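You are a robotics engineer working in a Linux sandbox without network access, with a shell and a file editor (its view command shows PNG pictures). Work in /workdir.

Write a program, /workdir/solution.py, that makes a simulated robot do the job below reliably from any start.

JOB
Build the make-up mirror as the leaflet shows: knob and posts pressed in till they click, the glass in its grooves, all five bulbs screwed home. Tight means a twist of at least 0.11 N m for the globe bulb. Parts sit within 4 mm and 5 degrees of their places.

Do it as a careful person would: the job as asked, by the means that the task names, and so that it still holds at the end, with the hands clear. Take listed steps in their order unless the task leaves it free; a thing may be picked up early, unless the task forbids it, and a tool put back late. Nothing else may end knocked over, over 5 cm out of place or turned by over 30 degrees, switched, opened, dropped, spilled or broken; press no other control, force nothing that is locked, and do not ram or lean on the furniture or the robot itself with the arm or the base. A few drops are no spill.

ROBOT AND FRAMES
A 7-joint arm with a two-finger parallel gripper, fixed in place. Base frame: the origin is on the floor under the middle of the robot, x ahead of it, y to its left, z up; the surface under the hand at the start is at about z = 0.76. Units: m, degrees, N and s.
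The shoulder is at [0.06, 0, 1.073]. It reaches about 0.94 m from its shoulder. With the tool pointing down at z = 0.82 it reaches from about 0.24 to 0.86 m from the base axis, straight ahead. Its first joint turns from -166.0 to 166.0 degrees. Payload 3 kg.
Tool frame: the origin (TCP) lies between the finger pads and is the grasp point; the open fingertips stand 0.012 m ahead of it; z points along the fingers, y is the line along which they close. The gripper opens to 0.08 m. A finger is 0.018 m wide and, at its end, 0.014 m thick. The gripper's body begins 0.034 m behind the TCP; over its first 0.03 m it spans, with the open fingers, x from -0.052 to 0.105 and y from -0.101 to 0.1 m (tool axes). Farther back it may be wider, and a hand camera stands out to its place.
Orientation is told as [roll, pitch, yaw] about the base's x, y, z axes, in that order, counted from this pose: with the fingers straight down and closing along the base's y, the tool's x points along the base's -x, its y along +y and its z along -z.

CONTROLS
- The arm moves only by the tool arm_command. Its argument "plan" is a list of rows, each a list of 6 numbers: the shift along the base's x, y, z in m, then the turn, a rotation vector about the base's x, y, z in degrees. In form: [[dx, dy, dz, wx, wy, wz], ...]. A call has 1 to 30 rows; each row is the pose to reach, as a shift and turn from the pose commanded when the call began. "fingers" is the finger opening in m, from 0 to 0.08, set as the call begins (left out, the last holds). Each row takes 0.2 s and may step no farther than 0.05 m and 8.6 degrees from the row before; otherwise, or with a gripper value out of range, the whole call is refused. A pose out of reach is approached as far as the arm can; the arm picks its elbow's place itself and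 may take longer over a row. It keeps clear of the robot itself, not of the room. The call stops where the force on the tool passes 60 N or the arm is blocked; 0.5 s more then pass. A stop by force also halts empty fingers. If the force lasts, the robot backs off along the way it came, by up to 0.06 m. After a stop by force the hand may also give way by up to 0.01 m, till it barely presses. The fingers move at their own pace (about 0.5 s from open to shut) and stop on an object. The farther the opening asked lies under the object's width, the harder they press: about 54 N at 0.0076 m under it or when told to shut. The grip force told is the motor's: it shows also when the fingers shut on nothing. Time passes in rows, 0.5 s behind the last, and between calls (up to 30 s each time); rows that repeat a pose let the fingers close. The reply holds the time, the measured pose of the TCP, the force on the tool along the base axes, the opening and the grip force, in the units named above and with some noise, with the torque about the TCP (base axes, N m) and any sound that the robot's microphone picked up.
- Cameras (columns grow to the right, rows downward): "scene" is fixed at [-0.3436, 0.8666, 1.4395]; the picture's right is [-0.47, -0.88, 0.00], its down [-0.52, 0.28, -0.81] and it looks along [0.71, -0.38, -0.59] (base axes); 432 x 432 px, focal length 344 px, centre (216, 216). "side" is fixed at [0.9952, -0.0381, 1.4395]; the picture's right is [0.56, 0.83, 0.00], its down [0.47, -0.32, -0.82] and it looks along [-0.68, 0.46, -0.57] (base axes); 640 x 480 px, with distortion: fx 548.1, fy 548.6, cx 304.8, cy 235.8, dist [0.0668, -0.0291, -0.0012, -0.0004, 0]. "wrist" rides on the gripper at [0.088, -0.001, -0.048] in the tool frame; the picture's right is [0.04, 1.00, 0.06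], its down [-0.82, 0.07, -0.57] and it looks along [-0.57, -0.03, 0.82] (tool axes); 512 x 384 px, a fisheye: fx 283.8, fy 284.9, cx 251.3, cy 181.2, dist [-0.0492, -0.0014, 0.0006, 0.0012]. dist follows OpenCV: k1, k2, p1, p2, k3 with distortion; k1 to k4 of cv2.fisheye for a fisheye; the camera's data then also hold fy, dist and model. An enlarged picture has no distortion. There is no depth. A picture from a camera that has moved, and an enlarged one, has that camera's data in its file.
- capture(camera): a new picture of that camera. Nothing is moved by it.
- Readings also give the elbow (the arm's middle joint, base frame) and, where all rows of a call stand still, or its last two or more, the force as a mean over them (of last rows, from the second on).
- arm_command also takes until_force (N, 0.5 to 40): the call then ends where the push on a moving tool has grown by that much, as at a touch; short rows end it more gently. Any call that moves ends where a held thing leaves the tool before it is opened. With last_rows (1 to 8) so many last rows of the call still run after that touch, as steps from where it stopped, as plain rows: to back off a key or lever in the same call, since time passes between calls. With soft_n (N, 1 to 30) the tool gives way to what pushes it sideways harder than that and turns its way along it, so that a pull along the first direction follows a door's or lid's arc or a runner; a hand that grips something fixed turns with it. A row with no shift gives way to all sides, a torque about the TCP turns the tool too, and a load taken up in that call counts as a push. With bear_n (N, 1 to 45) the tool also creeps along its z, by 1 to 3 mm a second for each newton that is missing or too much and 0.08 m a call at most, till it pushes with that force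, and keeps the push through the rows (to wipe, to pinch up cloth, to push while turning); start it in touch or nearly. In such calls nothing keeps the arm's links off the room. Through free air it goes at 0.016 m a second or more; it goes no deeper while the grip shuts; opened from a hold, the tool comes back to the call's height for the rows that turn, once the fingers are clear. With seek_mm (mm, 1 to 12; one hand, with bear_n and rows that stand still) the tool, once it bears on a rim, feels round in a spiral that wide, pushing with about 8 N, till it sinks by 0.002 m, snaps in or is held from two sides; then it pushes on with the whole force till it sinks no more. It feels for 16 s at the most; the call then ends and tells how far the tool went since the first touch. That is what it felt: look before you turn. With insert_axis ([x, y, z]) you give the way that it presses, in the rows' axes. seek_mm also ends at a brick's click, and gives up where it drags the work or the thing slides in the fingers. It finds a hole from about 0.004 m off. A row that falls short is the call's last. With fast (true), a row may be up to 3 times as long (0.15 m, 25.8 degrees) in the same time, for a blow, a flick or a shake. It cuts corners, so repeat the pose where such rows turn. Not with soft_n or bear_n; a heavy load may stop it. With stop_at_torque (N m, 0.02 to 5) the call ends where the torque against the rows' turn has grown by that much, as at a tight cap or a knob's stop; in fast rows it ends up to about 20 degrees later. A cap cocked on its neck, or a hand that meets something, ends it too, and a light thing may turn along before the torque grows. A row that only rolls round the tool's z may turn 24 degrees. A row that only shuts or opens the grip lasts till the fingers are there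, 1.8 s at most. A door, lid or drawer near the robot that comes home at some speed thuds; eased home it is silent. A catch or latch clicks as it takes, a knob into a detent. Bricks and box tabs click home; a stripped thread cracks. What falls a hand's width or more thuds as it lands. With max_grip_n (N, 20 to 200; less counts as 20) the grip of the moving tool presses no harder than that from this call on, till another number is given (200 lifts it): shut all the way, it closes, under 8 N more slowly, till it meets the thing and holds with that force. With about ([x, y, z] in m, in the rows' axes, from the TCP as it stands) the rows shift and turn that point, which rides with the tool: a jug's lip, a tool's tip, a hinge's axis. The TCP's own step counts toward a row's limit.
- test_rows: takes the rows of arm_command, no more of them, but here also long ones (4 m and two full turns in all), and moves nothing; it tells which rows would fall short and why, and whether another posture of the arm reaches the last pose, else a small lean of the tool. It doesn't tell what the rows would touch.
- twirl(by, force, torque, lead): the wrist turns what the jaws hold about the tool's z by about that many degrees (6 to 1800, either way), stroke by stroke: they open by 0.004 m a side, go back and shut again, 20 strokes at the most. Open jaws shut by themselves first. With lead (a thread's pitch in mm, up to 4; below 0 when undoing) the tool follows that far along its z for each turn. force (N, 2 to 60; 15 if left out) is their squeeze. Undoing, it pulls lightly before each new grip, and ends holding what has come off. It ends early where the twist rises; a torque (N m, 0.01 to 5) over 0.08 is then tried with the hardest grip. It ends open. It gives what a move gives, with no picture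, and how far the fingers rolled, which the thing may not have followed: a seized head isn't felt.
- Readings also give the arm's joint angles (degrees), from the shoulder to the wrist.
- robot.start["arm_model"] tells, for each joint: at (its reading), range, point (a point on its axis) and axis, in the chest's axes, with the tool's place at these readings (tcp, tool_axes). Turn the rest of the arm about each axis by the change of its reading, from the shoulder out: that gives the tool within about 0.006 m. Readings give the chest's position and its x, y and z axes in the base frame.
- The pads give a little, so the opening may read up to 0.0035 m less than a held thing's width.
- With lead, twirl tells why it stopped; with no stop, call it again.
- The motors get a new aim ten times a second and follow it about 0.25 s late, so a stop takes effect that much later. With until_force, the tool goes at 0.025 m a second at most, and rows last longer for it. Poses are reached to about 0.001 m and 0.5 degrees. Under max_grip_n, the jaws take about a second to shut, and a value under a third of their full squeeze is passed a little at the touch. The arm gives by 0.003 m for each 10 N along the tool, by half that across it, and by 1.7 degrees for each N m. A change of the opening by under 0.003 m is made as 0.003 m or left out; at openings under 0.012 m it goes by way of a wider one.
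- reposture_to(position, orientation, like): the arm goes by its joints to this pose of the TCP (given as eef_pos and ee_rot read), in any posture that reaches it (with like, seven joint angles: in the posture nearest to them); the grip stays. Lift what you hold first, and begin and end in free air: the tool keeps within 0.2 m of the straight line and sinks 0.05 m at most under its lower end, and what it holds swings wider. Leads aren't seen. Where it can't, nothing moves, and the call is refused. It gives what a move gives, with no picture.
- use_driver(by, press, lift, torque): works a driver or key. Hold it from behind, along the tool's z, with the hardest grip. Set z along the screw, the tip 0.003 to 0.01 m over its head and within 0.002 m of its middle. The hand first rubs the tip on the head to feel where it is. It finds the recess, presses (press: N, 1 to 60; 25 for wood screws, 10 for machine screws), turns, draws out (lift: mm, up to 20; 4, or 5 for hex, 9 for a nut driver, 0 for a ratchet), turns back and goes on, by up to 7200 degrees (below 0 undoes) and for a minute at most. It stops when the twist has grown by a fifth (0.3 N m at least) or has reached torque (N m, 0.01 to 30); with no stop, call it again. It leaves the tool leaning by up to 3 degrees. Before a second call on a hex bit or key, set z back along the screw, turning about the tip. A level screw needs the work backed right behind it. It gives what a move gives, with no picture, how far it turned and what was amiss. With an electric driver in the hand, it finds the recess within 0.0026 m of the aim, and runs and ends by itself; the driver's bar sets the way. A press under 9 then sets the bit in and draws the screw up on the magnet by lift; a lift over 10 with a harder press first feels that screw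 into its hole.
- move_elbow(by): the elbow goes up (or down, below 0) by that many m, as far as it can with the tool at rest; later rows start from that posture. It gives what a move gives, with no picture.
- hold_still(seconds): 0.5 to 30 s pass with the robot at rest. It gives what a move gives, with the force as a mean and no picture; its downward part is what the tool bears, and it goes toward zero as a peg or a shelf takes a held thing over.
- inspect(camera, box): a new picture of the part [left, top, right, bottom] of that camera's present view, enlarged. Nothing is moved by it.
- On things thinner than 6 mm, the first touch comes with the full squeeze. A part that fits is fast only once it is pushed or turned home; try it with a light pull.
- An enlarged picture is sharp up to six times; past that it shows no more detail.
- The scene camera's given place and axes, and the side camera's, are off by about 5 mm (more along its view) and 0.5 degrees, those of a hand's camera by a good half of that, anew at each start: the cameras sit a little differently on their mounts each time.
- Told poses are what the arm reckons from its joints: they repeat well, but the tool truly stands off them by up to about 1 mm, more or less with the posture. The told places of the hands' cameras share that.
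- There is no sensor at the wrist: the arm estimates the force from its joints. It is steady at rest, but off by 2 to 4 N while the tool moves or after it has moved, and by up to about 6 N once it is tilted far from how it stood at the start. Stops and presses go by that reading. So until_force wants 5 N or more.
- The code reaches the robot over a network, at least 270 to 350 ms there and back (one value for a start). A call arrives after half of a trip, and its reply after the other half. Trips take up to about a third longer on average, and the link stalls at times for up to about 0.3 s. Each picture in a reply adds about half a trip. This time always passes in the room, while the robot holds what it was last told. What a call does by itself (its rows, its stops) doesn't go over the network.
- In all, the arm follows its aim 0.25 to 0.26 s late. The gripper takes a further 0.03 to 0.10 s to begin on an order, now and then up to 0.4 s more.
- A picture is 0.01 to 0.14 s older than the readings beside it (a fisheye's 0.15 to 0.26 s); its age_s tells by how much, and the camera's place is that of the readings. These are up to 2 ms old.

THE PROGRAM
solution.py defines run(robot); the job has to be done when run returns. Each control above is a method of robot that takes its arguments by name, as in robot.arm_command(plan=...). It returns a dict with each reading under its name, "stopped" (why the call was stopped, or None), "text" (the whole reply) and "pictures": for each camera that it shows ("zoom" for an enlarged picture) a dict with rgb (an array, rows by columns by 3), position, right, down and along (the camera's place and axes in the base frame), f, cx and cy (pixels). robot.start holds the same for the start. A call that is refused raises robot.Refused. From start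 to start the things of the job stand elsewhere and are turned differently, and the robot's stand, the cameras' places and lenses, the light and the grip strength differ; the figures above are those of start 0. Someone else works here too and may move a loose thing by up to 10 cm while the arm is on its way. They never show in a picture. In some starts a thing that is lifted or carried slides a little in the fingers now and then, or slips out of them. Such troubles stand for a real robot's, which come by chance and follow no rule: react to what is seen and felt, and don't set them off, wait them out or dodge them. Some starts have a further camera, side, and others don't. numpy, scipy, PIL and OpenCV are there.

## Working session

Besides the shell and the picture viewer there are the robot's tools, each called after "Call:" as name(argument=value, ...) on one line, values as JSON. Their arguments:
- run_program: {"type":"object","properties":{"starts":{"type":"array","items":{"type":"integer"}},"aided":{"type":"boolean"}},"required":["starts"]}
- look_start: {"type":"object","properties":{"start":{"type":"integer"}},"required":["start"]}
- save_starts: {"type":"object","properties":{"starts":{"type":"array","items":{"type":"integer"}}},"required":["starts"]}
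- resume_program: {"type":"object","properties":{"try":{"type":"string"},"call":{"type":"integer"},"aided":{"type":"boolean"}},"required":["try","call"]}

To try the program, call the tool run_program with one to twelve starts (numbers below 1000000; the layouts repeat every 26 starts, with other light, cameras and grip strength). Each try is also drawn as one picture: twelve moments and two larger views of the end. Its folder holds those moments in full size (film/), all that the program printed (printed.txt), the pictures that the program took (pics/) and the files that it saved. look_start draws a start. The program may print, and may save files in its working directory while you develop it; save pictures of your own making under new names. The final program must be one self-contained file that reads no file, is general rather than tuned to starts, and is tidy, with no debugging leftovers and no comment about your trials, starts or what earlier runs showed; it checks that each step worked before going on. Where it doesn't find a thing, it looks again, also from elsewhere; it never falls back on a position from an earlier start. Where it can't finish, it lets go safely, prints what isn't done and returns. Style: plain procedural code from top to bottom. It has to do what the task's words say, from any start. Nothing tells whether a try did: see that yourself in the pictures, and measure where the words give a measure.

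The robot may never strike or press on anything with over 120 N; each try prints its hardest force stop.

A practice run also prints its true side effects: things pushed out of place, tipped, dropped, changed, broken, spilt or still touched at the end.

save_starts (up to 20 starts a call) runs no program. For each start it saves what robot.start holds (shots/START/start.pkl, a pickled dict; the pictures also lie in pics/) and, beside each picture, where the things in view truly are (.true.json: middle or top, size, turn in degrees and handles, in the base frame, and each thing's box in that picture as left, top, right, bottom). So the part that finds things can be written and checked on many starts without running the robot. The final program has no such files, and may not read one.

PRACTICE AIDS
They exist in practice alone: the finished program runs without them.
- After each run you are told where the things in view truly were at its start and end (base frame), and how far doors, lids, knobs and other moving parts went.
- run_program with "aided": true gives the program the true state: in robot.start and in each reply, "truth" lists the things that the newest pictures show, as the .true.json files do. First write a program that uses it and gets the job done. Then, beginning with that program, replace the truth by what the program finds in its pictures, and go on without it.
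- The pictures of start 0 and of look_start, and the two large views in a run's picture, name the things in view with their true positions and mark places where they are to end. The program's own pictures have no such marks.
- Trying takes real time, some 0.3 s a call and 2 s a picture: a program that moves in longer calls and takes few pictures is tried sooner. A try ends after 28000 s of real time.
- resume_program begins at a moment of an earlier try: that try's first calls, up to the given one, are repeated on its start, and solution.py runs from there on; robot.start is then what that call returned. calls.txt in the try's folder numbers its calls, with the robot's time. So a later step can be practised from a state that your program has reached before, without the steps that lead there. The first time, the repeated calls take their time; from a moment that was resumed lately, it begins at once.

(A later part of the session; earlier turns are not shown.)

```bash
cd /workdir && cat src/g_find.py
```

```text
# ------------------------------------------------------------------ finding things

def tealness(rgb):
    red, green, blue = np.moveaxis(rgb.astype(np.float32), -1, 0)
    return (np.minimum(green, 1.15 * blue) - red) / (green + red + 20)


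def rough_board(views):
    """Where the teal board lies, with its y away from the robot, or None."""
    step = 8 * MM
    ground = grid(np.arange(-0.6, 1.3, step), np.arange(-1.3, 1.3, step), [TABLE_HEIGHT])[:, :, 0]
    teal = np.zeros(ground.shape[:2], np.float32)
    for view in views:
        shade = np.clip(sample(tealness(view['rgb']), project(view, ground)), -0.1, 0.1)
        teal += shade * in_sight(view, ground) / 0.1
    spots = grid(np.arange(-58, 59), np.arange(-58, 59), [0])[:, :, 0] * step / MM
    reachable = np.linalg.norm(ground[..., :2], axis=-1) < 0.9
    found = []
    for yaw in range(0, 180, 2):
        outside = (np.abs(spots @ turn(yaw * EZ))[..., :2] - BOARD[:2]).max(-1)
        inner, outer = (outside < 0) & (outside > -40), (outside > 0) & (outside < 40)
        match = cv2.filter2D(teal, -1, inner / inner.sum() - outer / outer.sum()) * reachable
        found.append((match.max(), yaw, ground.reshape(-1, 3)[match.argmax()]))
    match, yaw, middle = max(found)
    away = turn(yaw * EZ)[:, 1] @ middle > 0
    return (middle, turn((yaw if away else yaw - 180) * EZ)) if match > 0.7 else None


def look_for_board():
    """Finds the board in the fixed cameras' pictures, or else by looking round with the hand."""
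    views = [wide_view(camera) for camera in ARM['robot'].start['pictures']]
    lookout = np.r_[ARM['aim'][0][:2], TABLE_HEIGHT + 0.4], ARM['aim'][1]
    for yaw in (30, 60, 0, -40, -80, 0):
        board = rough_board(views)
        if board:
            PLACE['board'] = board
            return
        if not glide(spun(lookout, yaw, ARM['shoulder']), 0.02):
            break
        views.append(wide_view())
    raise LookupError('the work board is not to be seen')


def edge_map(views, points, screens):
    """The edges that the pictures show on a level plane: two layers for the run of the level
    ones, and one for those that stand upright."""
    total, weights = 0, 0.7
    for view in views:
        steep = unit(eye_of(view)[0] - points)[..., 2]
        weight = in_sight(view, points, screens) * np.clip(steep, 0, 1) ** 2
        coarse = project(view, points), weight, unit(np.dstack(np.gradient(steep)))
        pixels, weight, rays = (cv2.resize(np.float32(table), None, fx=5, fy=5) for table in coarse)
        tone = cv2.GaussianBlur(sample(view['tone'], pixels), (0, 0), 0.7)
        slope = cv2.Sobel(tone, -1, 0, 1, scale=0.25) + 1j * cv2.Sobel(tone, -1, 1, 0, scale=0.25)
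        edges = -(slope ** 2).sum(2)
        edges *= weight / (np.abs(edges) + 0.3)
        upright = edges * (rays[..., 0] - 1j * rays[..., 1]) ** 2
        total, weights = total + np.array([edges.real, edges.imag, upright.real]), weights + weight
    return ndimage.gaussian_filter(total / weights, (0, 0.8, 0.8))


def candidates(views, drawing, area, half_size, yaws, count, screens=()):
    """The upright poses in a level area at which a drawing matches best."""
    step, scale = 1.5 * MM, KIT['scale'] * MM
    ground = grid(*(np.arange(-n, n + 1) for n in np.round(np.divide(half_size, 5 * step))), [0])
    ground = area[0] + 5 * step * ground[:, :, 0] @ area[1].T
    level, upright = drawing(np.array([0.01, 0.01, 1e4])), drawing(np.array([500, 500, 1e4]))
    level, upright = level[np.abs(level[:, 5]) < 0.1], upright[np.abs(upright[:, 5]) > 0.9]
    # An edge that runs on beyond the part's ends belongs to something else and counts against it.
    beyond = np.ptp(level[:, 0]) * np.eye(6)[0]
    votes = np.r_[np.repeat([-0.5, 1, -0.5], len(level)), np.ones(len(upright))]
    level = np.vstack([level - beyond, level, level + beyond])
    edges = np.vstack([level, upright])
    layers = np.r_[(level[:, 2].max() - level[:, 2]) // 8, -1 - upright[:, 2] // 40]
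    maps = {layer: edge_map(views, ground + edges[layers == layer, 2].mean() * scale * EZ, screens)
            for layer in set(layers)}
    if len(upright):
        maps[-1] = np.mean([maps.pop(layer) for layer in set(layers[layers < 0])], axis=0)
    channels = [(layer, k) for layer in maps for k in ((2,) if layer < 0 else (0, 1))]
    best, best_yaw = -1, 0
    for yaw in yaws:
        cells = np.round(edges[:, :3] @ turn(yaw * EZ).T * scale / step).astype(int)[:, :2]
        doubled, half = np.radians(2 * (heading(edges[:, 3:]) + yaw)), np.abs(cells).max(0)
        runs, match = [votes * np.cos(doubled), votes * np.sin(doubled), votes], 0
        for layer, channel in channels:
            stencil, chosen = np.zeros(2 * half + 1), np.maximum(layers, -1) == layer
            np.add.at(stencil, tuple((cells + half)[chosen].T), runs[channel][chosen])
            match = match + cv2.filter2D(maps[layer][channel], -1, stencil)
        best, best_yaw = np.maximum(best, match), np.where(match > best, yaw, best_yaw)
    peaks = np.argwhere(best == ndimage.maximum_filter(best, 9))
    peaks = peaks[np.argsort(-best[tuple(peaks.T)])[:count]]
    return [compose(area, (np.r_[peak - (np.array(best.shape) - 1) / 2, 0] * step,
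                           turn(best_yaw[tuple(peak)] * EZ))) for peak in peaks]


def surface_points(views):
    """Points on patterned surfaces, from pictures that were taken close to each other."""
    eye, axes = eye_of(views[0])
    spread = grid(np.linspace(-0.66, 0.66, 80), np.linspace(-0.86, 0.86, 104))[..., ::-1]
    angle = np.linalg.norm(spread, axis=-1, keepdims=True)
    rays = np.dstack([spread * np.sinc(angle / np.pi), np.cos(angle)]) @ axes.T
    patterns = [view['tone'] - cv2.GaussianBlur(view['tone'], (0, 0), 4) for view in views]
    nearness, costs = np.linspace(0.05, 4.5, 110), []
    for near in nearness:
        pixels = [cv2.resize(project(view, eye + rays / near), None, fx=4, fy=4) for view in views]
        first, *others = map(sample, patterns, pixels)
        unlike = sum((other - first) ** 2 for other in others).sum(2)
        costs.append(cv2.blur(unlike, (8, 8))[2::4, 2::4])
    costs = np.array(costs)
    best = costs.argmin(0)
    rival = np.where(np.abs(np.arange(len(costs))[:, None, None] - best) > 4, costs, np.inf).min(0)
    slopes = sum(slope ** 2 for slope in np.gradient(first, axis=(0, 1))).sum(2)
    contrast = cv2.blur(slopes, (4, 4))[2::4, 2::4]
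    sure = rival > 2 * costs.min(0) + 0.02
    sure &= contrast > 0.2 * ndimage.maximum_filter(contrast, 5)
    agree = sum(np.roll(sure, step, (0, 1)) & (np.abs(np.roll(best, step, (0, 1)) - best) <= 1)
                for step in grid(range(-1, 2), range(-1, 2)).reshape(-1, 2).astype(int))
    return (eye + rays / nearness[best][..., None])[sure & (agree >= 3)]


def colour_at(views, point, screens):
    colours = [sample(view['rgb'], project(view, point)[None, None])[0, 0]
               for view in views if in_sight(view, point, screens)]
    return np.median(colours, axis=0) if len(colours) > 1 else np.zeros(3)


def plausible(kind, views, pose, screens):
    """Bulbs are white and lie clear of the other parts; the knob and the posts are brass."""
    red, green, blue = colour_at(views, box_of(kind, pose)[0], screens)
    if kind != 'bulb':
        return kind not in ('knob', 'post') or red > 1.3 * blue
    gap = min(box_gaps((pose[0] - middle)[None] @ axes, [0], [half])[0]
              for middle, axes, half in screens)
    return gap > 12 * MM and min(red, green, blue) > max(40, 0.68 * max(red, green, blue))


def aim_bulb(views, middle, screens):
    """A bulb's pose round its globe's middle."""
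    poses = [(middle, turn(yaw * EZ) @ turn(tilt * EY))
             for yaw in range(0, 360, 15) for tilt in (70, 90)]
    if middle[2] - PLACE['board'][0][2] > 28 * MM:
        poses.append((middle, LEVEL))
    for reaches, kept in (((3, 2), 5), ((2, 1.5, 1), 1)):
        finds = [fit(views, bulb_edges, pose, [0.5, 0.5, 0.5, 8, 8, 12], reaches, screens=screens)
                 for pose in poses]
        poses = [pose for pose, _ in ranked(views, bulb_edges, finds, screens)[:kept]]
    return poses[0]


def post_guesses(upright):
    """How a post with this top may stand: turned either way, upright or leaning in a holder."""
    top, poses = on_part(upright, POST[2] * EZ), [upright]
    for foot in on_part(PLACE['board'], POCKETS):
        lean = swing(EZ, unit(top - foot))
        if 2 < length(lean) < 25:
            poses.append((foot, turn(lean) @ upright[1]))
    return [(foot, axes @ turn(yaw * EZ)) for foot, axes in poses for yaw in (0, 90)]


def find_parts(views, kind, count):
    """The poses of so many parts of a kind on and round the board or in open seats, or of fewer."""
    yaws = {'glass': range(180), 'rail': range(180), 'post': range(0, 180, 10)}.get(kind, [0])
    drawing, heights, play = DRAWINGS[kind], [0], [4, 4, 0.5, 0, 0, 5]
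    if kind == 'post':  # it may stick part way up in its holder
        heights, play = [0, 8], [4, 4, 2, 0.5, 0.5, 5]
    if kind == 'bulb':
        drawing, heights, play = globe_edges, [12, 19, 30, 40], [5, 5, 8, 0, 0, 0]
    screens, finds = screens_but(), []
    for height in heights:
        area = on_part(PLACE['board'], [50, 30, height]), PLACE['board'][1]
        for pose in candidates(views, drawing, area, (0.6, 0.33), yaws, 24, screens):
            finds += [fit(views, drawing, guess, play, (4, 3, 2, 1.5), screens=screens)
                      for guess in (post_guesses(pose) if kind == 'post' else [pose])]
    for point in vacant(kind) if kind == next_step() else []:
        finds.append(fit(views, drawing, seat_at(point), [1] * 6, (4, 3, 2, 1.5), screens=screens))
    poses, spacing = [], 0.07 if kind == 'post' else 0.025
    for pose, match in sorted(finds, key=lambda found: -found[1]):
        apart = all(length(pose[0] - other[0]) > spacing for other in poses)
        if apart and len(poses) <= count and plausible(kind, views, pose, screens): print('%s%.2f' % (kind[0] if len(poses) < count else '/', match), end=' ')  #D
        if apart and (len(poses) == count or match < .36) and plausible(kind, views, pose, screens): break  #D
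        if len(poses) < count and match > 0.36 and apart and plausible(kind, views, pose, screens):
            poses.append(aim_bulb(views, pose[0], screens) if kind == 'bulb' else pose)
    return poses


def find_fallen_post(views, name):
    """Notes where a post lies that has fallen over, flat or with one end on something."""
    screens, finds = screens_but(), []
    for roll, height in grid([0, 90], [8, 20]).reshape(-1, 2):
        lying = -POST[2] / 2 * EX, turn(90 * EY) @ turn(roll * EZ)
        drawing = functools.partial(moved_edges, fallen_post_edges, lying)
        area = on_part(PLACE['board'], [50, 30, height]), PLACE['board'][1]
        for pose in candidates(views, drawing, area, (0.6, 0.33), range(180), 12, screens):
            pose, match = fit(views, drawing, pose, [5, 4, 8, 0, 6, 3], (5, 4, 3, 2, 1.5),
                              pivot=pose, screens=screens)
            pose = on_part(pose, lying[0]), pose[1] @ lying[1]
            known = any(length(box_of(other, PLACE[other])[0] - box_of(name, pose)[0]) < 0.02
                        for other in loose_parts('post'))
            if match > 0.4 and not known and plausible('post', views, pose, screens):
                finds.append((pose, match))
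    print('   fallen', [loc(pose) + '%.2f' % match for pose, match in finds])  #D
    if finds:
        PLACE[name] = best_of(finds)[0]


def move_mirror(pose):
    """Takes a new pose of the base, and moves all the fitted parts with it."""
    change = compose(pose, inverse(PLACE['base']))
    for part in KIT['fitted']:
        PLACE[part] = compose(change, PLACE[part])


def find_base(views):
    """Finds the mirror base and with it the board's height, the kit's size and the mount."""
    finds = []
    for height in range(-14, 23, 6):
        area = shifted(PLACE['board'], height * MM * EZ)
        for pose in candidates(views, base_edges, area, (0.36, 0.27), range(-44, 45, 2), 2):
            pose, match = fit(views, base_edges, pose, [10, 10, 10, 0, 0, 3],
                              (6, 5, 4, 3, 2, 2, 1.5), calibrating=True)
            finds.append(((pose, KIT['scale'], ARM['mount']), match))
            KIT['scale'], ARM['mount'] = 1.0, np.zeros(6)
    found, match = best_of(finds)
    print('   base %.2f' % match, found[1:])  #D
    if match < 0.4:
        raise LookupError('the mirror base is not to be seen')
    PLACE['base'], KIT['scale'], ARM['mount'] = found


def find_mirror(views):
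    """Finds the base again, with all that is fitted to it."""
    pose, match = best_of(
        fit(views, base_edges, pose, [5, 5, 0, 0, 0, 3], (4, 3, 2, 1.5, 1))
        for pose in candidates(views, base_edges, PLACE['base'], (0.3, 0.25), range(-88, 89, 2), 6))
    print('   mirror', loc(pose), '%.2f' % match)  #D
    if match < 0.3:
        raise LookupError('the mirror is not to be seen')
    move_mirror(pose)


def check_rail(views):
    """Takes the rail and the bulbs as loose again, if it is no longer to be seen on the posts."""
    _, match = fit(views, rail_edges, PLACE['rail'], [1] * 6, (4, 3, 2, 1.5),
                   screens=screens_but('rail'))
    for name in PARTS[4:] if match < 0.3 else []:
        KIT['fitted'].pop(name, None)
        KIT['fast'].discard(name)


def find_board(views):
    """Measures the board's outline, at the height at which the base stands."""
    rough = np.r_[PLACE['board'][0][:2], PLACE['base'][0][2]], PLACE['board'][1]
    PLACE['board'] = best_of(fit(views, board_edges, (on_part(rough, [*shift, 0]), rough[1]),
                                 [20, 20, 0, 0, 0, 3], (16, 12, 8, 5, 3, 2))
                             for shift in grid([-15, 0, 15], [-8, 8]).reshape(-1, 2))[0]


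def calibrate(wide_views):
    """Measures the base closely from all sides, with the hand tilted each way."""
    base, views = PLACE['base'], []
    middle, yaw = on_part(base, BASE[2] * EZ), heading(base[1][:, 1])
    stances = (175, 30, 0), (90, 10, 0), (0, 10, -28), (0, -18, 0), (0, 10, 28), (-70, 10, 0)
    for about, *lean in stances:
        go_and_see('base', on_part(base, [*HOLES, SHAFT]), tool_axes(yaw + about, *lean), 0.28)
        views.append(close_view(middle, 0.14))
    before = KIT['scale'], ARM['mount']
    pose, match = fit(views + wide_views, base_edges, base, [10, 10, 10, 0, 0, 3],
                      (4, 3, 2, 2, 1.5, 1, 1, 0.7, 0.5), screens=screens_but('base'),
                      calibrating=True)
    print('   calibrate %.2f' % match, KIT['scale'], ARM['mount'], pose[0] * 1000)  #D
    if match < 0.45:
        KIT['scale'], ARM['mount'] = before
        raise RuntimeError('the mirror base could not be measured')
    PLACE['base'], KIT['measured'] = pose, True


def map_room(sets):
    """Notes the surfaces off the board, but for the parts. What stands behind the board is taken to
    go on backward, or upward if it is tall, and the unseen space high over it counts as taken."""
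    points = np.vstack([surface_points(views) for views in sets])
    points = points[cKDTree(points).query(points, 5)[1]].mean(1)
    parts = np.vstack([on_part(pose, skin_of(kind_of(name))) for name, pose in PLACE.items()])
    points = points[cKDTree(parts).query(points)[0] > 18 * MM]
    middle, axes = PLACE['board']
    (_, behind, heights), beside = ((points - middle) @ axes / MM).T, beside_board(points)
    chosen = (heights > 12) & (beside > 12) & (beside < 350)
    deep = points[chosen & (heights > 45) & (heights < 120) & (behind > 200)]
    tall = points[chosen & (heights > 240)][::3]
    unseen = grid(range(-600, 801, 30), range(240, 361, 40), range(620, 801, 30)).reshape(-1, 3)
    KIT['room'] = np.vstack([points[chosen], on_part(PLACE['board'], unseen),
                             *(deep + 0.025 * k * axes[:, 1] for k in range(1, 4)),
                             *(tall + 0.03 * k * EZ for k in range(1, 8))])


def scan_table(offset):
    """Pictures of the work from its front, in sets of three for depth, and from its back."""
    board, sets, views = PLACE['board'], [], []
    yaw, height = heading(board[1][:, 1]), 360 if ARM['held'] else 310
    for x in (400, 180, -40, -260):
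        station = within_reach((on_part(board, [x + offset, -175, height]), tool_axes(yaw, -10)))
        travel(station)
        sets.append([wide_view()])
        for shift in ([-20, 0, 45], [-50, 0, 0]):
            glide(shifted(station, board[1] @ shift * MM))
            sets[-1].append(wide_view())
    map_room(sets)
    for x in (-270, -100, 70, 240, 410):
        spots = on_part(board, [[x + offset, y, height] for y in (60, 30, 0, -40, -80)])
        stations = [within_reach((spot, tool_axes(yaw + 180, 15))) for spot in spots]
        travel(stations[np.argmax(np.minimum(leeway(stations, ARM['width'], obstacles()), 17))])
        views.append(wide_view())
    return sets, [views[0] for views in sets] + views


def find_loose_parts(views):
    """Notes anew where all the parts are that are neither fitted nor held."""
    loose = [name for name in PARTS if name not in KIT['fitted'] and name != ARM['held']]
    for name in loose:
        PLACE.pop(name, None)
    for kind in ('glass', 'rail', 'post', 'bulb', 'knob'):
        names = [name for name in loose if kind_of(name) == kind]
        if names:
            PLACE.update(zip(names, find_parts(views, kind, len(names))))
    for name in loose:
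        if kind_of(name) == 'post' and name not in PLACE:
            find_fallen_post(views, name)
    for name in loose_parts():
        for point in vacant(kind_of(name)):
            if length(PLACE[name][0] - seat_at(point)[0]) < 8 * MM:
                note_fitted(name, point)


def survey():
    """Looks over the whole table, each time from slightly other places, and notes all parts."""
    KIT.update(surveys=KIT['surveys'] + 1, surveyed=False)
    if not KIT['measured']:
        look_for_board()
    sets, views = scan_table((-50, 0, 50)[KIT['surveys'] % 3])
    if KIT['measured']:
        find_mirror(views)
    else:
        find_base(views)
        find_board(views)
        for names in (['glass'], ['post 1', 'post 2']):
            PLACE.update(zip(names, find_parts(views, kind_of(names[0]), len(names))))
        calibrate(views)
    if 'rail' in KIT['fitted']:
        check_rail(views)
    find_board(views)
    find_loose_parts(views)
    map_room(sets)
    missed, KIT['missing'] = KIT['missing'], [name for name in PARTS if name not in PLACE]
    if len(KIT['missing']) > len(missed):
        raise LookupError('not to be seen: ' + ', '.join(KIT['missing']))
    KIT['surveyed'] = True
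```

```bash
cd /workdir && cat src/h_hand.py
```

```text
# ------------------------------------------------------------------ measuring parts closely

# For each kind, the middles (x toward the camera) and radii of the pictures that it is measured in.
SPOTS = {'base': [(BASE[2] * EZ, 135)],
         'knob': [(9 * EZ, 32)],
         'post': [(145 * EZ, 30), (40 * EZ, 50)],
         'fallen post': [(145 * EZ, 30), (10 * EZ, 30)],
         'glass': [(80 * EZ, 120), ([80, 0, 105], 28), ([85, 0, 10], 28)],
         'rail': [(25 * EZ, 140), ([60, 0, 25], 40)],
         'bulb': [(-8 * EZ, 48)]}


def pictures_of(name, pose):
    """Enlarged pictures of a part, from where the hand is."""
    side = [np.sign((compose(ARM['pose'], ARM['camera'])[0] - pose[0]) @ pose[1][:, 0]), 1, 1]
    spots = SPOTS['fallen post' if is_fallen_post(name) else kind_of(name)]
    return [close_view(on_part(pose, np.multiply(middle, side)), radius * MM)
            for middle, radius in spots]


def refit(name, views, pose, play, pivot=None):
    """Fits a part from several poses within its play, and again round the best while it gains."""
    screens, drawing = screens_but(name), drawing_of(name)
    hinge = compose(inverse(pose), pivot or (pose[0], LEVEL))
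    nudges = [np.zeros(6)] + [size * step for step in np.diag(play) if step.max() >= 1
                              for size in (-2.2, -0.9, 0.9, 2.2)]
    for _ in range(4):
        finds = []
        for nudge in nudges:
            moved = compose(compose(pose, hinge), (nudge[:3] * MM, turn(nudge[3:])))
            found, match = fit(views, drawing, compose(moved, inverse(hinge)), play,
                               pivot=moved, screens=screens)
            finds.append((found, match - 0.015 * nudge.any()))
        pose, match = ranked(views, drawing, finds, screens)[0]
        if match < finds[0][1] + 0.03:
            break
    show(name, views, (pose, match), drawing)  #D
    return pose, match


def locate(name, views):
    """Measures a loose part near where it was last seen; the last picture has to bear it out."""
    kind, guesses, pivot = kind_of(name), [PLACE[name]], None
    play = {'bulb': [3, 3, 2, 6, 6, 8], 'knob': [3, 3, 0.5, 0, 0, 0],
            'post': [2, 2, 1, 0.7, 0.7, 4]}.get(kind, [3, 3, 0.5, 0, 0, 1.5])
    if kind == 'glass' and KIT['clipped']:  # it may lean in its clips
        play[3], pivot = 2.5, (on_part(PLACE[name], GLASS[2] * EZ), PLACE[name][1])
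    if kind == 'post':
        guesses.append((PLACE[name][0], PLACE[name][1] @ turn(90 * EZ)))
    if is_fallen_post(name):  # either end may be its top
        play, pivot = [2, 2, 3, 1, 1, 2], box_of(name, PLACE[name])[:2]
        guesses += [(on_part(pose, POST[2] * EZ), pose[1] @ turn(180 * EX)) for pose in guesses]
    finds = [refit(name, views, guess, play, pivot) for guess in guesses]
    pose = best_of(finds)[0]
    _, match = fit(views[-1:], drawing_of(name), pose, [0.5] * 6, (1, 0.7),
                   screens=screens_but(name))
    print('   locate', name, loc(pose), 'change', loc(pose, PLACE[name]), '%.2f' % match, np.array([f[1] for f in finds]) if len(finds) > 2 else '')  #D
    if match < 0.35:
        raise LookupError(f'the {kind} is not where it was')
    PLACE[name] = pose


def face(name, axes):
    """Brings the camera to where it sees the whole of a part."""
    kind = kind_of(name)
    set_fingers(0.08)
    go_and_see(name, on_part(PLACE[name], skin_of(kind)[::17]), axes, 0.15 + SPOTS[kind][0][1] * MM)


def look_in_hand(earlier=()):
    """Measures how the held part sits between the fingers, where it may have slid.
    Earlier pictures of it count as well."""
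    name, pose = ARM['held'], compose(ARM['pose'], ARM['grip'])
    views = pictures_of(name, pose)
    views = [dict(view, told=views[0]['told'], screens=hand_screens(ARM['pose'], laden=False))
             for view in [*earlier, *views]]
    play = {'bulb': [2, 0.4, 2, 4, 5, 4],
            'glass': [1, 0.4, 0.3, 0.5, 1, 0.5]}.get(kind_of(name), [2, 0.4, 2, 0.5, 2, 0.5])
    found, match = refit(name, views, pose, play, ARM['pose'])
    if match < 0.7:
        wider = refit(name, views, pose, np.multiply(play, [2, 1, 2.5, 1, 2, 1]), ARM['pose'])
        found, match = best_of([(found, match + 0.03), wider])
    print('   in hand', name, loc(found, pose), '%.2f' % match, vs_truth(name, found))  #D
    if match < 0.25:
        raise RuntimeError(f'the {kind_of(name)} is not to be seen in the fingers')
    ARM['grip'] = compose(inverse(ARM['pose']), found)


# ------------------------------------------------------------------ choosing grips
# A grasp is a pose of the tool at a part; a grip is the part's pose in the tool's frame.

# For each kind: how high it is gripped, what the fingers open beyond its width and how deep it
# goes into its seat (mm), the squeeze and the push in that grip (N), and the turns about its own
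# axis after which it is the same.
ANY_WAY = range(0, 360, 15)
HANDLING = {
    'knob': dict(grip=16.0, extra=12, depth=11.45, squeeze=200, push=22, twins=ANY_WAY),
    'post': dict(grip=141.0, extra=18, depth=20.7, squeeze=200, push=45, twins=(0, 180)),
    'glass': dict(grip=109.0, extra=20, depth=134.3, squeeze=200, push=0, twins=(0, 180)),
    'rail': dict(grip=14.5, extra=12, depth=11.1, squeeze=200, push=15, twins=(0, 180)),
    'bulb': dict(grip=4.0, extra=10, depth=7.5, squeeze=25, push=0, twins=ANY_WAY)}


def span_of(name, grip):
    """From where to where a part reaches between the pads."""
    points = on_part(grip, skin_of(kind_of(name)))
    across = points[np.abs(points[:, [0, 2]]).max(1) < 10 * MM, 1]
    return np.array([across.min(initial=0), across.max(initial=0)])


def opening_for(name, grip):
    return min(np.ptp(span_of(name, grip)) + HANDLING[kind_of(name)]['extra'] * MM, 0.08)


def backed(tool, distance):
    return shifted(tool, -distance * tool[1][:, 2])


def bulb_grasps(bulb, steps, extra):
    """Across the globe, best with the cap toward the camera; or else from end to end."""
    yaw, pitch, roll = grid(*map(range, (0, -30, -20), (360, 61, 21), steps)).reshape(-1, 3).T
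    angles = np.c_[roll, pitch, yaw + heading(bulb[1][:, 2])]
    tools = Rotation.from_euler('xyz', angles, degrees=True).as_matrix() @ TOOL_DOWN
    caps, costs, grasps = -bulb[1][:, 2] @ tools, extra + (pitch / 35) ** 2 + (roll / 25) ** 2, []
    fingertips = hand_blocks(0.044)[[0, 3]].swapaxes(0, 1)
    for axes, cap, cost, lean in zip(tools, caps, costs, tilt_of(caps @ turn(15 * EY))):
        if abs(cap[1]) < 0.75 and cap[2] > -0.75:
            aside = 4 * np.sign(cap[0]) * (abs(cap[1]) > 0.6)  # keeps the fingers off the neck
            cost += lean / 25 + 5 * abs(cap[1]) + 5 * (cap[0] < -0.1) + abs(aside)
            for globe in np.array([[aside, 0, short] for short in (0, 3, 6)]):
                if box_gaps(globe + np.outer([14, 19, 25], cap), *fingertips).min() > 10:
                    grasps.append((cost + globe[2] / 2.5, (bulb[0] - axes @ globe * MM, axes)))
        elif abs(cap[1]) > 0.88 and abs(cap[0]) < 0.37 and cap[2] < 0.33:
            middle = axes @ [16 * cap[0], 16 * cap[1] - 5.5 * np.sign(cap[1]), 0] * MM
            grasps.append((cost + 8 + 30 * (1 - abs(cap[1])), (bulb[0] + middle, axes)))
    return grasps


def fallen_post_grasps(post):
    """Anywhere along a lying post, above its axis, so that the fingertips stay off the ground."""
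    choices = grid(range(0, 360, 90), range(-90, 91, 5), range(141, 60, -15), [4, 7]).reshape(-1, 4)
    grasps = []
    for yaw, pitch, height, above in choices:
        axes, rest = post[1] @ tool_axes(yaw, pitch), POST[2] - height
        if axes[2, 2] < -0.5 and rest * np.cos(np.radians(pitch)) < 25:
            point = on_part(post, height * EZ) + above * MM * EZ
            grasps.append((abs(pitch) / 12 + above / 4 + abs(height - 110) / 30, (point, axes)))
    return grasps


def grasps_of(name):
    """The grasps of a part, each with a cost for how awkward it is."""
    kind, part = kind_of(name), PLACE[name]
    if kind == 'bulb':
        return bulb_grasps(part, (10, 10, 10), 0) + bulb_grasps(part, (7, 2, 8), 9)
    if is_fallen_post(name):
        return fallen_post_grasps(part)
    yaws = range(0, 360, {'knob': 15, 'post': 90}.get(kind, 180))
    shifts, grasps = {'glass': [-9], 'rail': [0, -28, 28, -52, 52]}.get(kind, [0]), []
    for yaw, pitch, shift in grid(yaws, range(-80, 81, 5), shifts).reshape(-1, 3):
        point = HANDLING[kind]['grip'] * EZ + shift * turn(yaw * EZ)[:, 0]
        grasps.append((abs(pitch) / 12 + abs(shift) / 30,
                       (on_part(part, point), part[1] @ tool_axes(yaw, pitch))))
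    return grasps


def failures_at(tool):
    """How often a grasp like this one could not be reached."""
    return sum(length(tool[0] - other[0]) < 0.015 and abs(tool[1][:, 1] @ other[1][:, 1]) > 0.91
               for other in KIT['failed'])


def tightness(tools, widths, around, rise):
    """A cost for how tight it is at these poses, and behind and above them."""
    widths = np.broadcast_to(widths, len(tools))
    room = leeway(tools, widths, around)
    for others in ([backed(tool, 0.02) for tool in tools], [backed(tool, 0.04) for tool in tools],
                   [shifted(tool, rise * EZ) for tool in tools]):
        left = np.flatnonzero(room > 1)
        if len(left):
            poses = [others[k] for k in left]
            room[left] = np.minimum(room[left], leeway(poses, widths[left], around))
    return np.where(room > 1, 14 / np.maximum(room, 1), np.inf)


def come_to(tools, width, where, *skipped):
    """Brings the hand to just short of the roomiest of some poses, and gives that one."""
    wound_up = np.abs(postures(tools)[0][:, 6] + 100)  # the last joint needs room to screw
    costs = tightness(tools, width, obstacles(*skipped), 0.04) + wound_up / 50
    if costs.min() == np.inf:
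        raise RuntimeError(f'there is no room {where}')
    set_fingers(width)
    travel(backed(tools[costs.argmin()], 0.04))
    return tools[costs.argmin()]


def best_twin(name, seat, grip, around):
    """Which way round to put a part into its seat, held like that: the cost and its pose."""
    how = HANDLING[kind_of(name)]
    seats = [spun(seat, yaw) for yaw in (ANY_WAY if is_lying(name) else how['twins'])]
    tools = [compose(pose, inverse(grip)) for pose in seats]
    costs = tightness(tools, opening_for(name, grip), around, (how['depth'] + 15) * MM)
    angles, slack = postures(tools)
    costs += np.abs(angles[:, 6] + 10) / 300 + 10 / np.maximum(slack, 1)
    return costs.min(), seats[costs.argmin()]


def best_grasp(name, seat):
    """The grasp that suits both the place where a part lies and its seat: its cost and pose."""
    grasps = [(cost + 8 * failures_at(tool), tool) for cost, tool in grasps_of(name)]
    grasps.sort(key=lambda grasp: grasp[0])
    around, best, at_seat = obstacles(name), (np.inf, None), {}
    for first in range(0, len(grasps), 60):
        costs, tools = zip(*grasps[first:first + 60])
        if costs[0] + 3 > best[0]:
            break
        grips = [compose(inverse(tool), PLACE[name]) for tool in tools]
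        widths = [opening_for(name, grip) for grip in grips]
        costs = costs + tightness(tools, widths, around, 0 if is_lying(name) else LIFT)
        for index in np.argsort(costs):
            if costs[index] + 0.7 < best[0]:
                hold = first + index
                if kind_of(name) in ('knob', 'bulb'):  # round: only the hand's lean counts
                    hold = tuple(np.round(12 * grips[index][1] @ seat[1][2]))
                if hold not in at_seat:
                    at_seat[hold] = best_twin(name, seat, grips[index], around)[0]
                if costs[index] + at_seat[hold] < best[0]:
                    best = costs[index] + at_seat[hold], tools[index]
    return best


def grasp_for(name, seat):
    _, grasp = best_grasp(name, seat)
    if grasp is None:
        raise RuntimeError(f'there is no room to grip the {kind_of(name)}')
    print('   grasp', name, '%.1f' % _, loc((grasp[0], grasp[1] @ TOOL_DOWN)))  #D
    return grasp


def way_into(seat):
    """The held part's pose in a seat, turned so that the hand has the most room."""
    cost, pose = best_twin(ARM['held'], seat, ARM['grip'], obstacles())
    if cost == np.inf:
        raise RuntimeError(f"there is no room to put the {kind_of(ARM['held'])} down")
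    return pose


# ------------------------------------------------------------------ handling

def check_hold():
    if ARM['width'] < 0.3 * ARM['gripped']:
        raise LookupError(f"the {kind_of(ARM['held'])} has slipped out of the fingers")


def line_up(name, seat):
    """Looks at a part from aside and from just short of its grasp, till the two agree.
    Gives the grasp."""
    kind = kind_of(name)
    face(name, turn(40 * EZ) @ grasp_for(name, seat)[1])
    views = pictures_of(name, PLACE[name])
    locate(name, views)
    for _ in range(3):
        planned = grasp_for(name, seat)
        grip = compose(inverse(planned), PLACE[name])
        set_fingers(opening_for(name, grip))
        try:
            travel(backed(planned, 0.04))
        except RuntimeError:
            KIT['failed'].append(planned)
            raise
        views.append(close_view(planned[0], min(SPOTS[kind][0][1] * MM, 0.06)))
        locate(name, views)
        grasp = compose(PLACE[name], inverse(grip))
        if kind == 'bulb':
            turned = length(swing(planned[1] @ grip[1][:, 2], PLACE[name][1][:, 2]))
            grasp = PLACE[name][0] - planned[1] @ grip[0], planned[1]
        else:
            turned = length(turn_of(grasp[1] @ planned[1].T))
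        if length(grasp[0] - planned[0]) < 2 * MM and turned < 6:
            break
    return grasp


def take_hold(name, seat):
    """Grips a part, and checks by the fingers' opening that they hold it."""
    kind, grasp = kind_of(name), line_up(name, seat)
    if not (edge_in(backed(grasp, 0.025)) and edge_in(grasp)):
        KIT['failed'].append(grasp)
        raise RuntimeError(f'the fingers met something beside the {kind}')
    set_fingers(0, HANDLING[kind]['squeeze'])
    width = np.ptp(span_of(name, compose(inverse(grasp), PLACE[name])))
    print('   gripped %.1f of %.1f' % (ARM['width'] * 1000, width * 1000), 'off', (ARM['pose'][0] - grasp[0]) * 1000, ARM['force'])  #D
    if abs(ARM['width'] + MM - width) > max(3.5 * MM, 0.16 * width) or ARM['width'] < MM:
        raise RuntimeError(f'the fingers missed the {kind}')
    ARM.update(held=name, grip=compose(inverse(ARM['pose']), PLACE[name]), gripped=ARM['width'])


def pull_up():
    """Raises the held part, too gently to lift the board. Tells whether it came along."""
    name = ARM['held']
    way = PLACE[name][1][:, 2] if kind_of(name) == 'post' else EZ
    goal = backed(ARM['aim'], LIFT) if is_lying(name) else shifted(ARM['aim'], LIFT * way)
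    came = creep(goal, 1.5 * MM, 8) or creep(goal, 1.5 * MM, 8)
    check_hold()
    return came


def let_go():
    """Opens the fingers a little and backs away from the part."""
    name, ARM['held'] = ARM['held'], None
    PLACE[name], width = compose(ARM['pose'], ARM['grip']), ARM['width']
    if name == 'glass':  # it settles between the fingers before they leave it
        set_fingers(width + 3.2 * MM)
        follow([ARM['aim']] * 10)
    set_fingers(min(width + (HANDLING[kind_of(name)]['extra'] + 1) * MM, 0.08))
    glide(backed(ARM['aim'], 0.045), 0.012)


def pick_up(name, seat):
    """Grips a part and lifts it. Tells whether it came; if not, it is left where it is."""
    take_hold(name, seat)
    if pull_up():
        return True
    creep(compose(PLACE[name], inverse(ARM['grip'])), 1.5 * MM)
    let_go()
    return False


def gap_to(seat):
    return (compose(ARM['pose'], ARM['grip'])[0] - seat[0])[2] / MM


def hover_over(seat, depth):
    """Brings the held part over a seat and measures it there. Gives its pose in that seat."""
    seat, earlier = way_into(seat), []
    tool = compose(shifted(seat, (depth + 0.02) * EZ), inverse(ARM['grip']))
    if ARM['held'] == 'glass':  # from another place it mirrors other edges, but its own stay
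        travel(shifted(tool, 0.03 * EZ))
        earlier = pictures_of('glass', compose(ARM['pose'], ARM['grip']))
    travel(tool)
    check_hold()
    look_in_hand(earlier)
    return seat


def sink_to(seat):
    """Goes straight down till the held part rests. Tells whether it is in its seat then."""
    if gap_to(seat) < 12 or creep(shifted(ARM['aim'], -(gap_to(seat) - 8) * MM * EZ)):
        creep(shifted(ARM['aim'], -(gap_to(seat) + 6) * MM * EZ), 0.002)
    check_hold()
    print('   lowered', ARM['held'], loc(compose(ARM['pose'], ARM['grip']), seat), ARM['force'], ARM['heard'])  #D
    if gap_to(seat) < -4.5 and not ARM['stopped']:
        raise LookupError(f"there is nothing under the {kind_of(ARM['held'])}")
    return gap_to(seat) < (12 if ARM['held'] == 'glass' else 4) or 'snap' in ARM['heard']


def lower_into(seat, depth):
    """Lowers the held part into its seat, and feels for the way in where it meets the rim."""
    tool, ARM['heard'] = compose(seat, inverse(ARM['grip'])), ''
    glide(shifted(tool, (depth + 0.015) * EZ), 0.01)
    creep(shifted(tool, (depth + 0.003) * EZ))
    miss = (compose(ARM['pose'], ARM['grip'])[0] - seat[0]) * [1, 1, 0]
    entered = not depth or creep(shifted(tool, (depth - 0.005) * EZ - 0.5 * miss), 0.002)
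    if entered and sink_to(seat):
        return
    if depth:
        print('   on the rim at %.1f' % gap_to(seat))  #D
        note(ARM['robot'].arm_command(plan=[[0] * 6] * 3, bear_n=10, seek_mm=3,
                                      insert_axis=[0, 0, -1]))
    if not sink_to(seat):
        raise RuntimeError(f"the {kind_of(ARM['held'])} did not go all the way down")


def feel_into(seat, depth):
    """Lowers the held bulb into its socket, lightly, as a push could lever the rail off its posts.
    Where it stops short, it tries a little to each side: on the rim the height then changes,
    on the thread it does not."""
    tool, gaps = compose(seat, inverse(ARM['grip'])), []
    sides = turn(heading(tool[1][:, 1]) * EZ)[:, :2] * MM
    for aside in ((0, 0), (0, 1.5), (0, -1.5), (1.5, 0), (-1.5, 0), (0, 3), (0, -3)):
        aim = shifted(tool, sides @ aside)
        glide(shifted(aim, (depth + 0.003) * EZ), 0.005)
        miss = (ARM['pose'][0] - aim[0]) * [1, 1, 0]
        creep(shifted(aim, -0.5 * miss), 1.5 * MM)
        check_hold()
        print('   felt', aside, loc(compose(ARM['pose'], ARM['grip']), seat), ARM['force'])  #D
        gaps.append(gap_to(seat))
        if gaps[-1] < 3.3 or (len(gaps) > 4 and gaps[-1] < 6 and np.ptp(gaps[-4:]) < 1):
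            return
    raise RuntimeError('the bulb did not go into its socket')


def press(limit):
    """Pushes straight down, harder and harder, till a click or till the limit in N."""
    start = ARM['pose']
    for _ in range(20):
        if 'snap' in ARM['heard'] or ARM['force'][2] > limit:
            break
        drift = (ARM['pose'][0] - start[0]) * [1, 1, 0]
        skew = turn_of(ARM['pose'][1] @ start[1].T)
        upright = ARM['aim'][0] - drift, turn(-skew) @ ARM['aim'][1]
        follow([shifted(upright, -deeper * MM * EZ) for deeper in (0.7, 1.4, 2, 2.5, 2.5)])
        if start[0][2] - ARM['pose'][0][2] > 2.8 * MM:
            break
    print('   pressed', (ARM['pose'][0] - start[0]) * 1000, ARM['force'], ARM['heard'])  #D
    follow([ARM['pose']] * 2)
```

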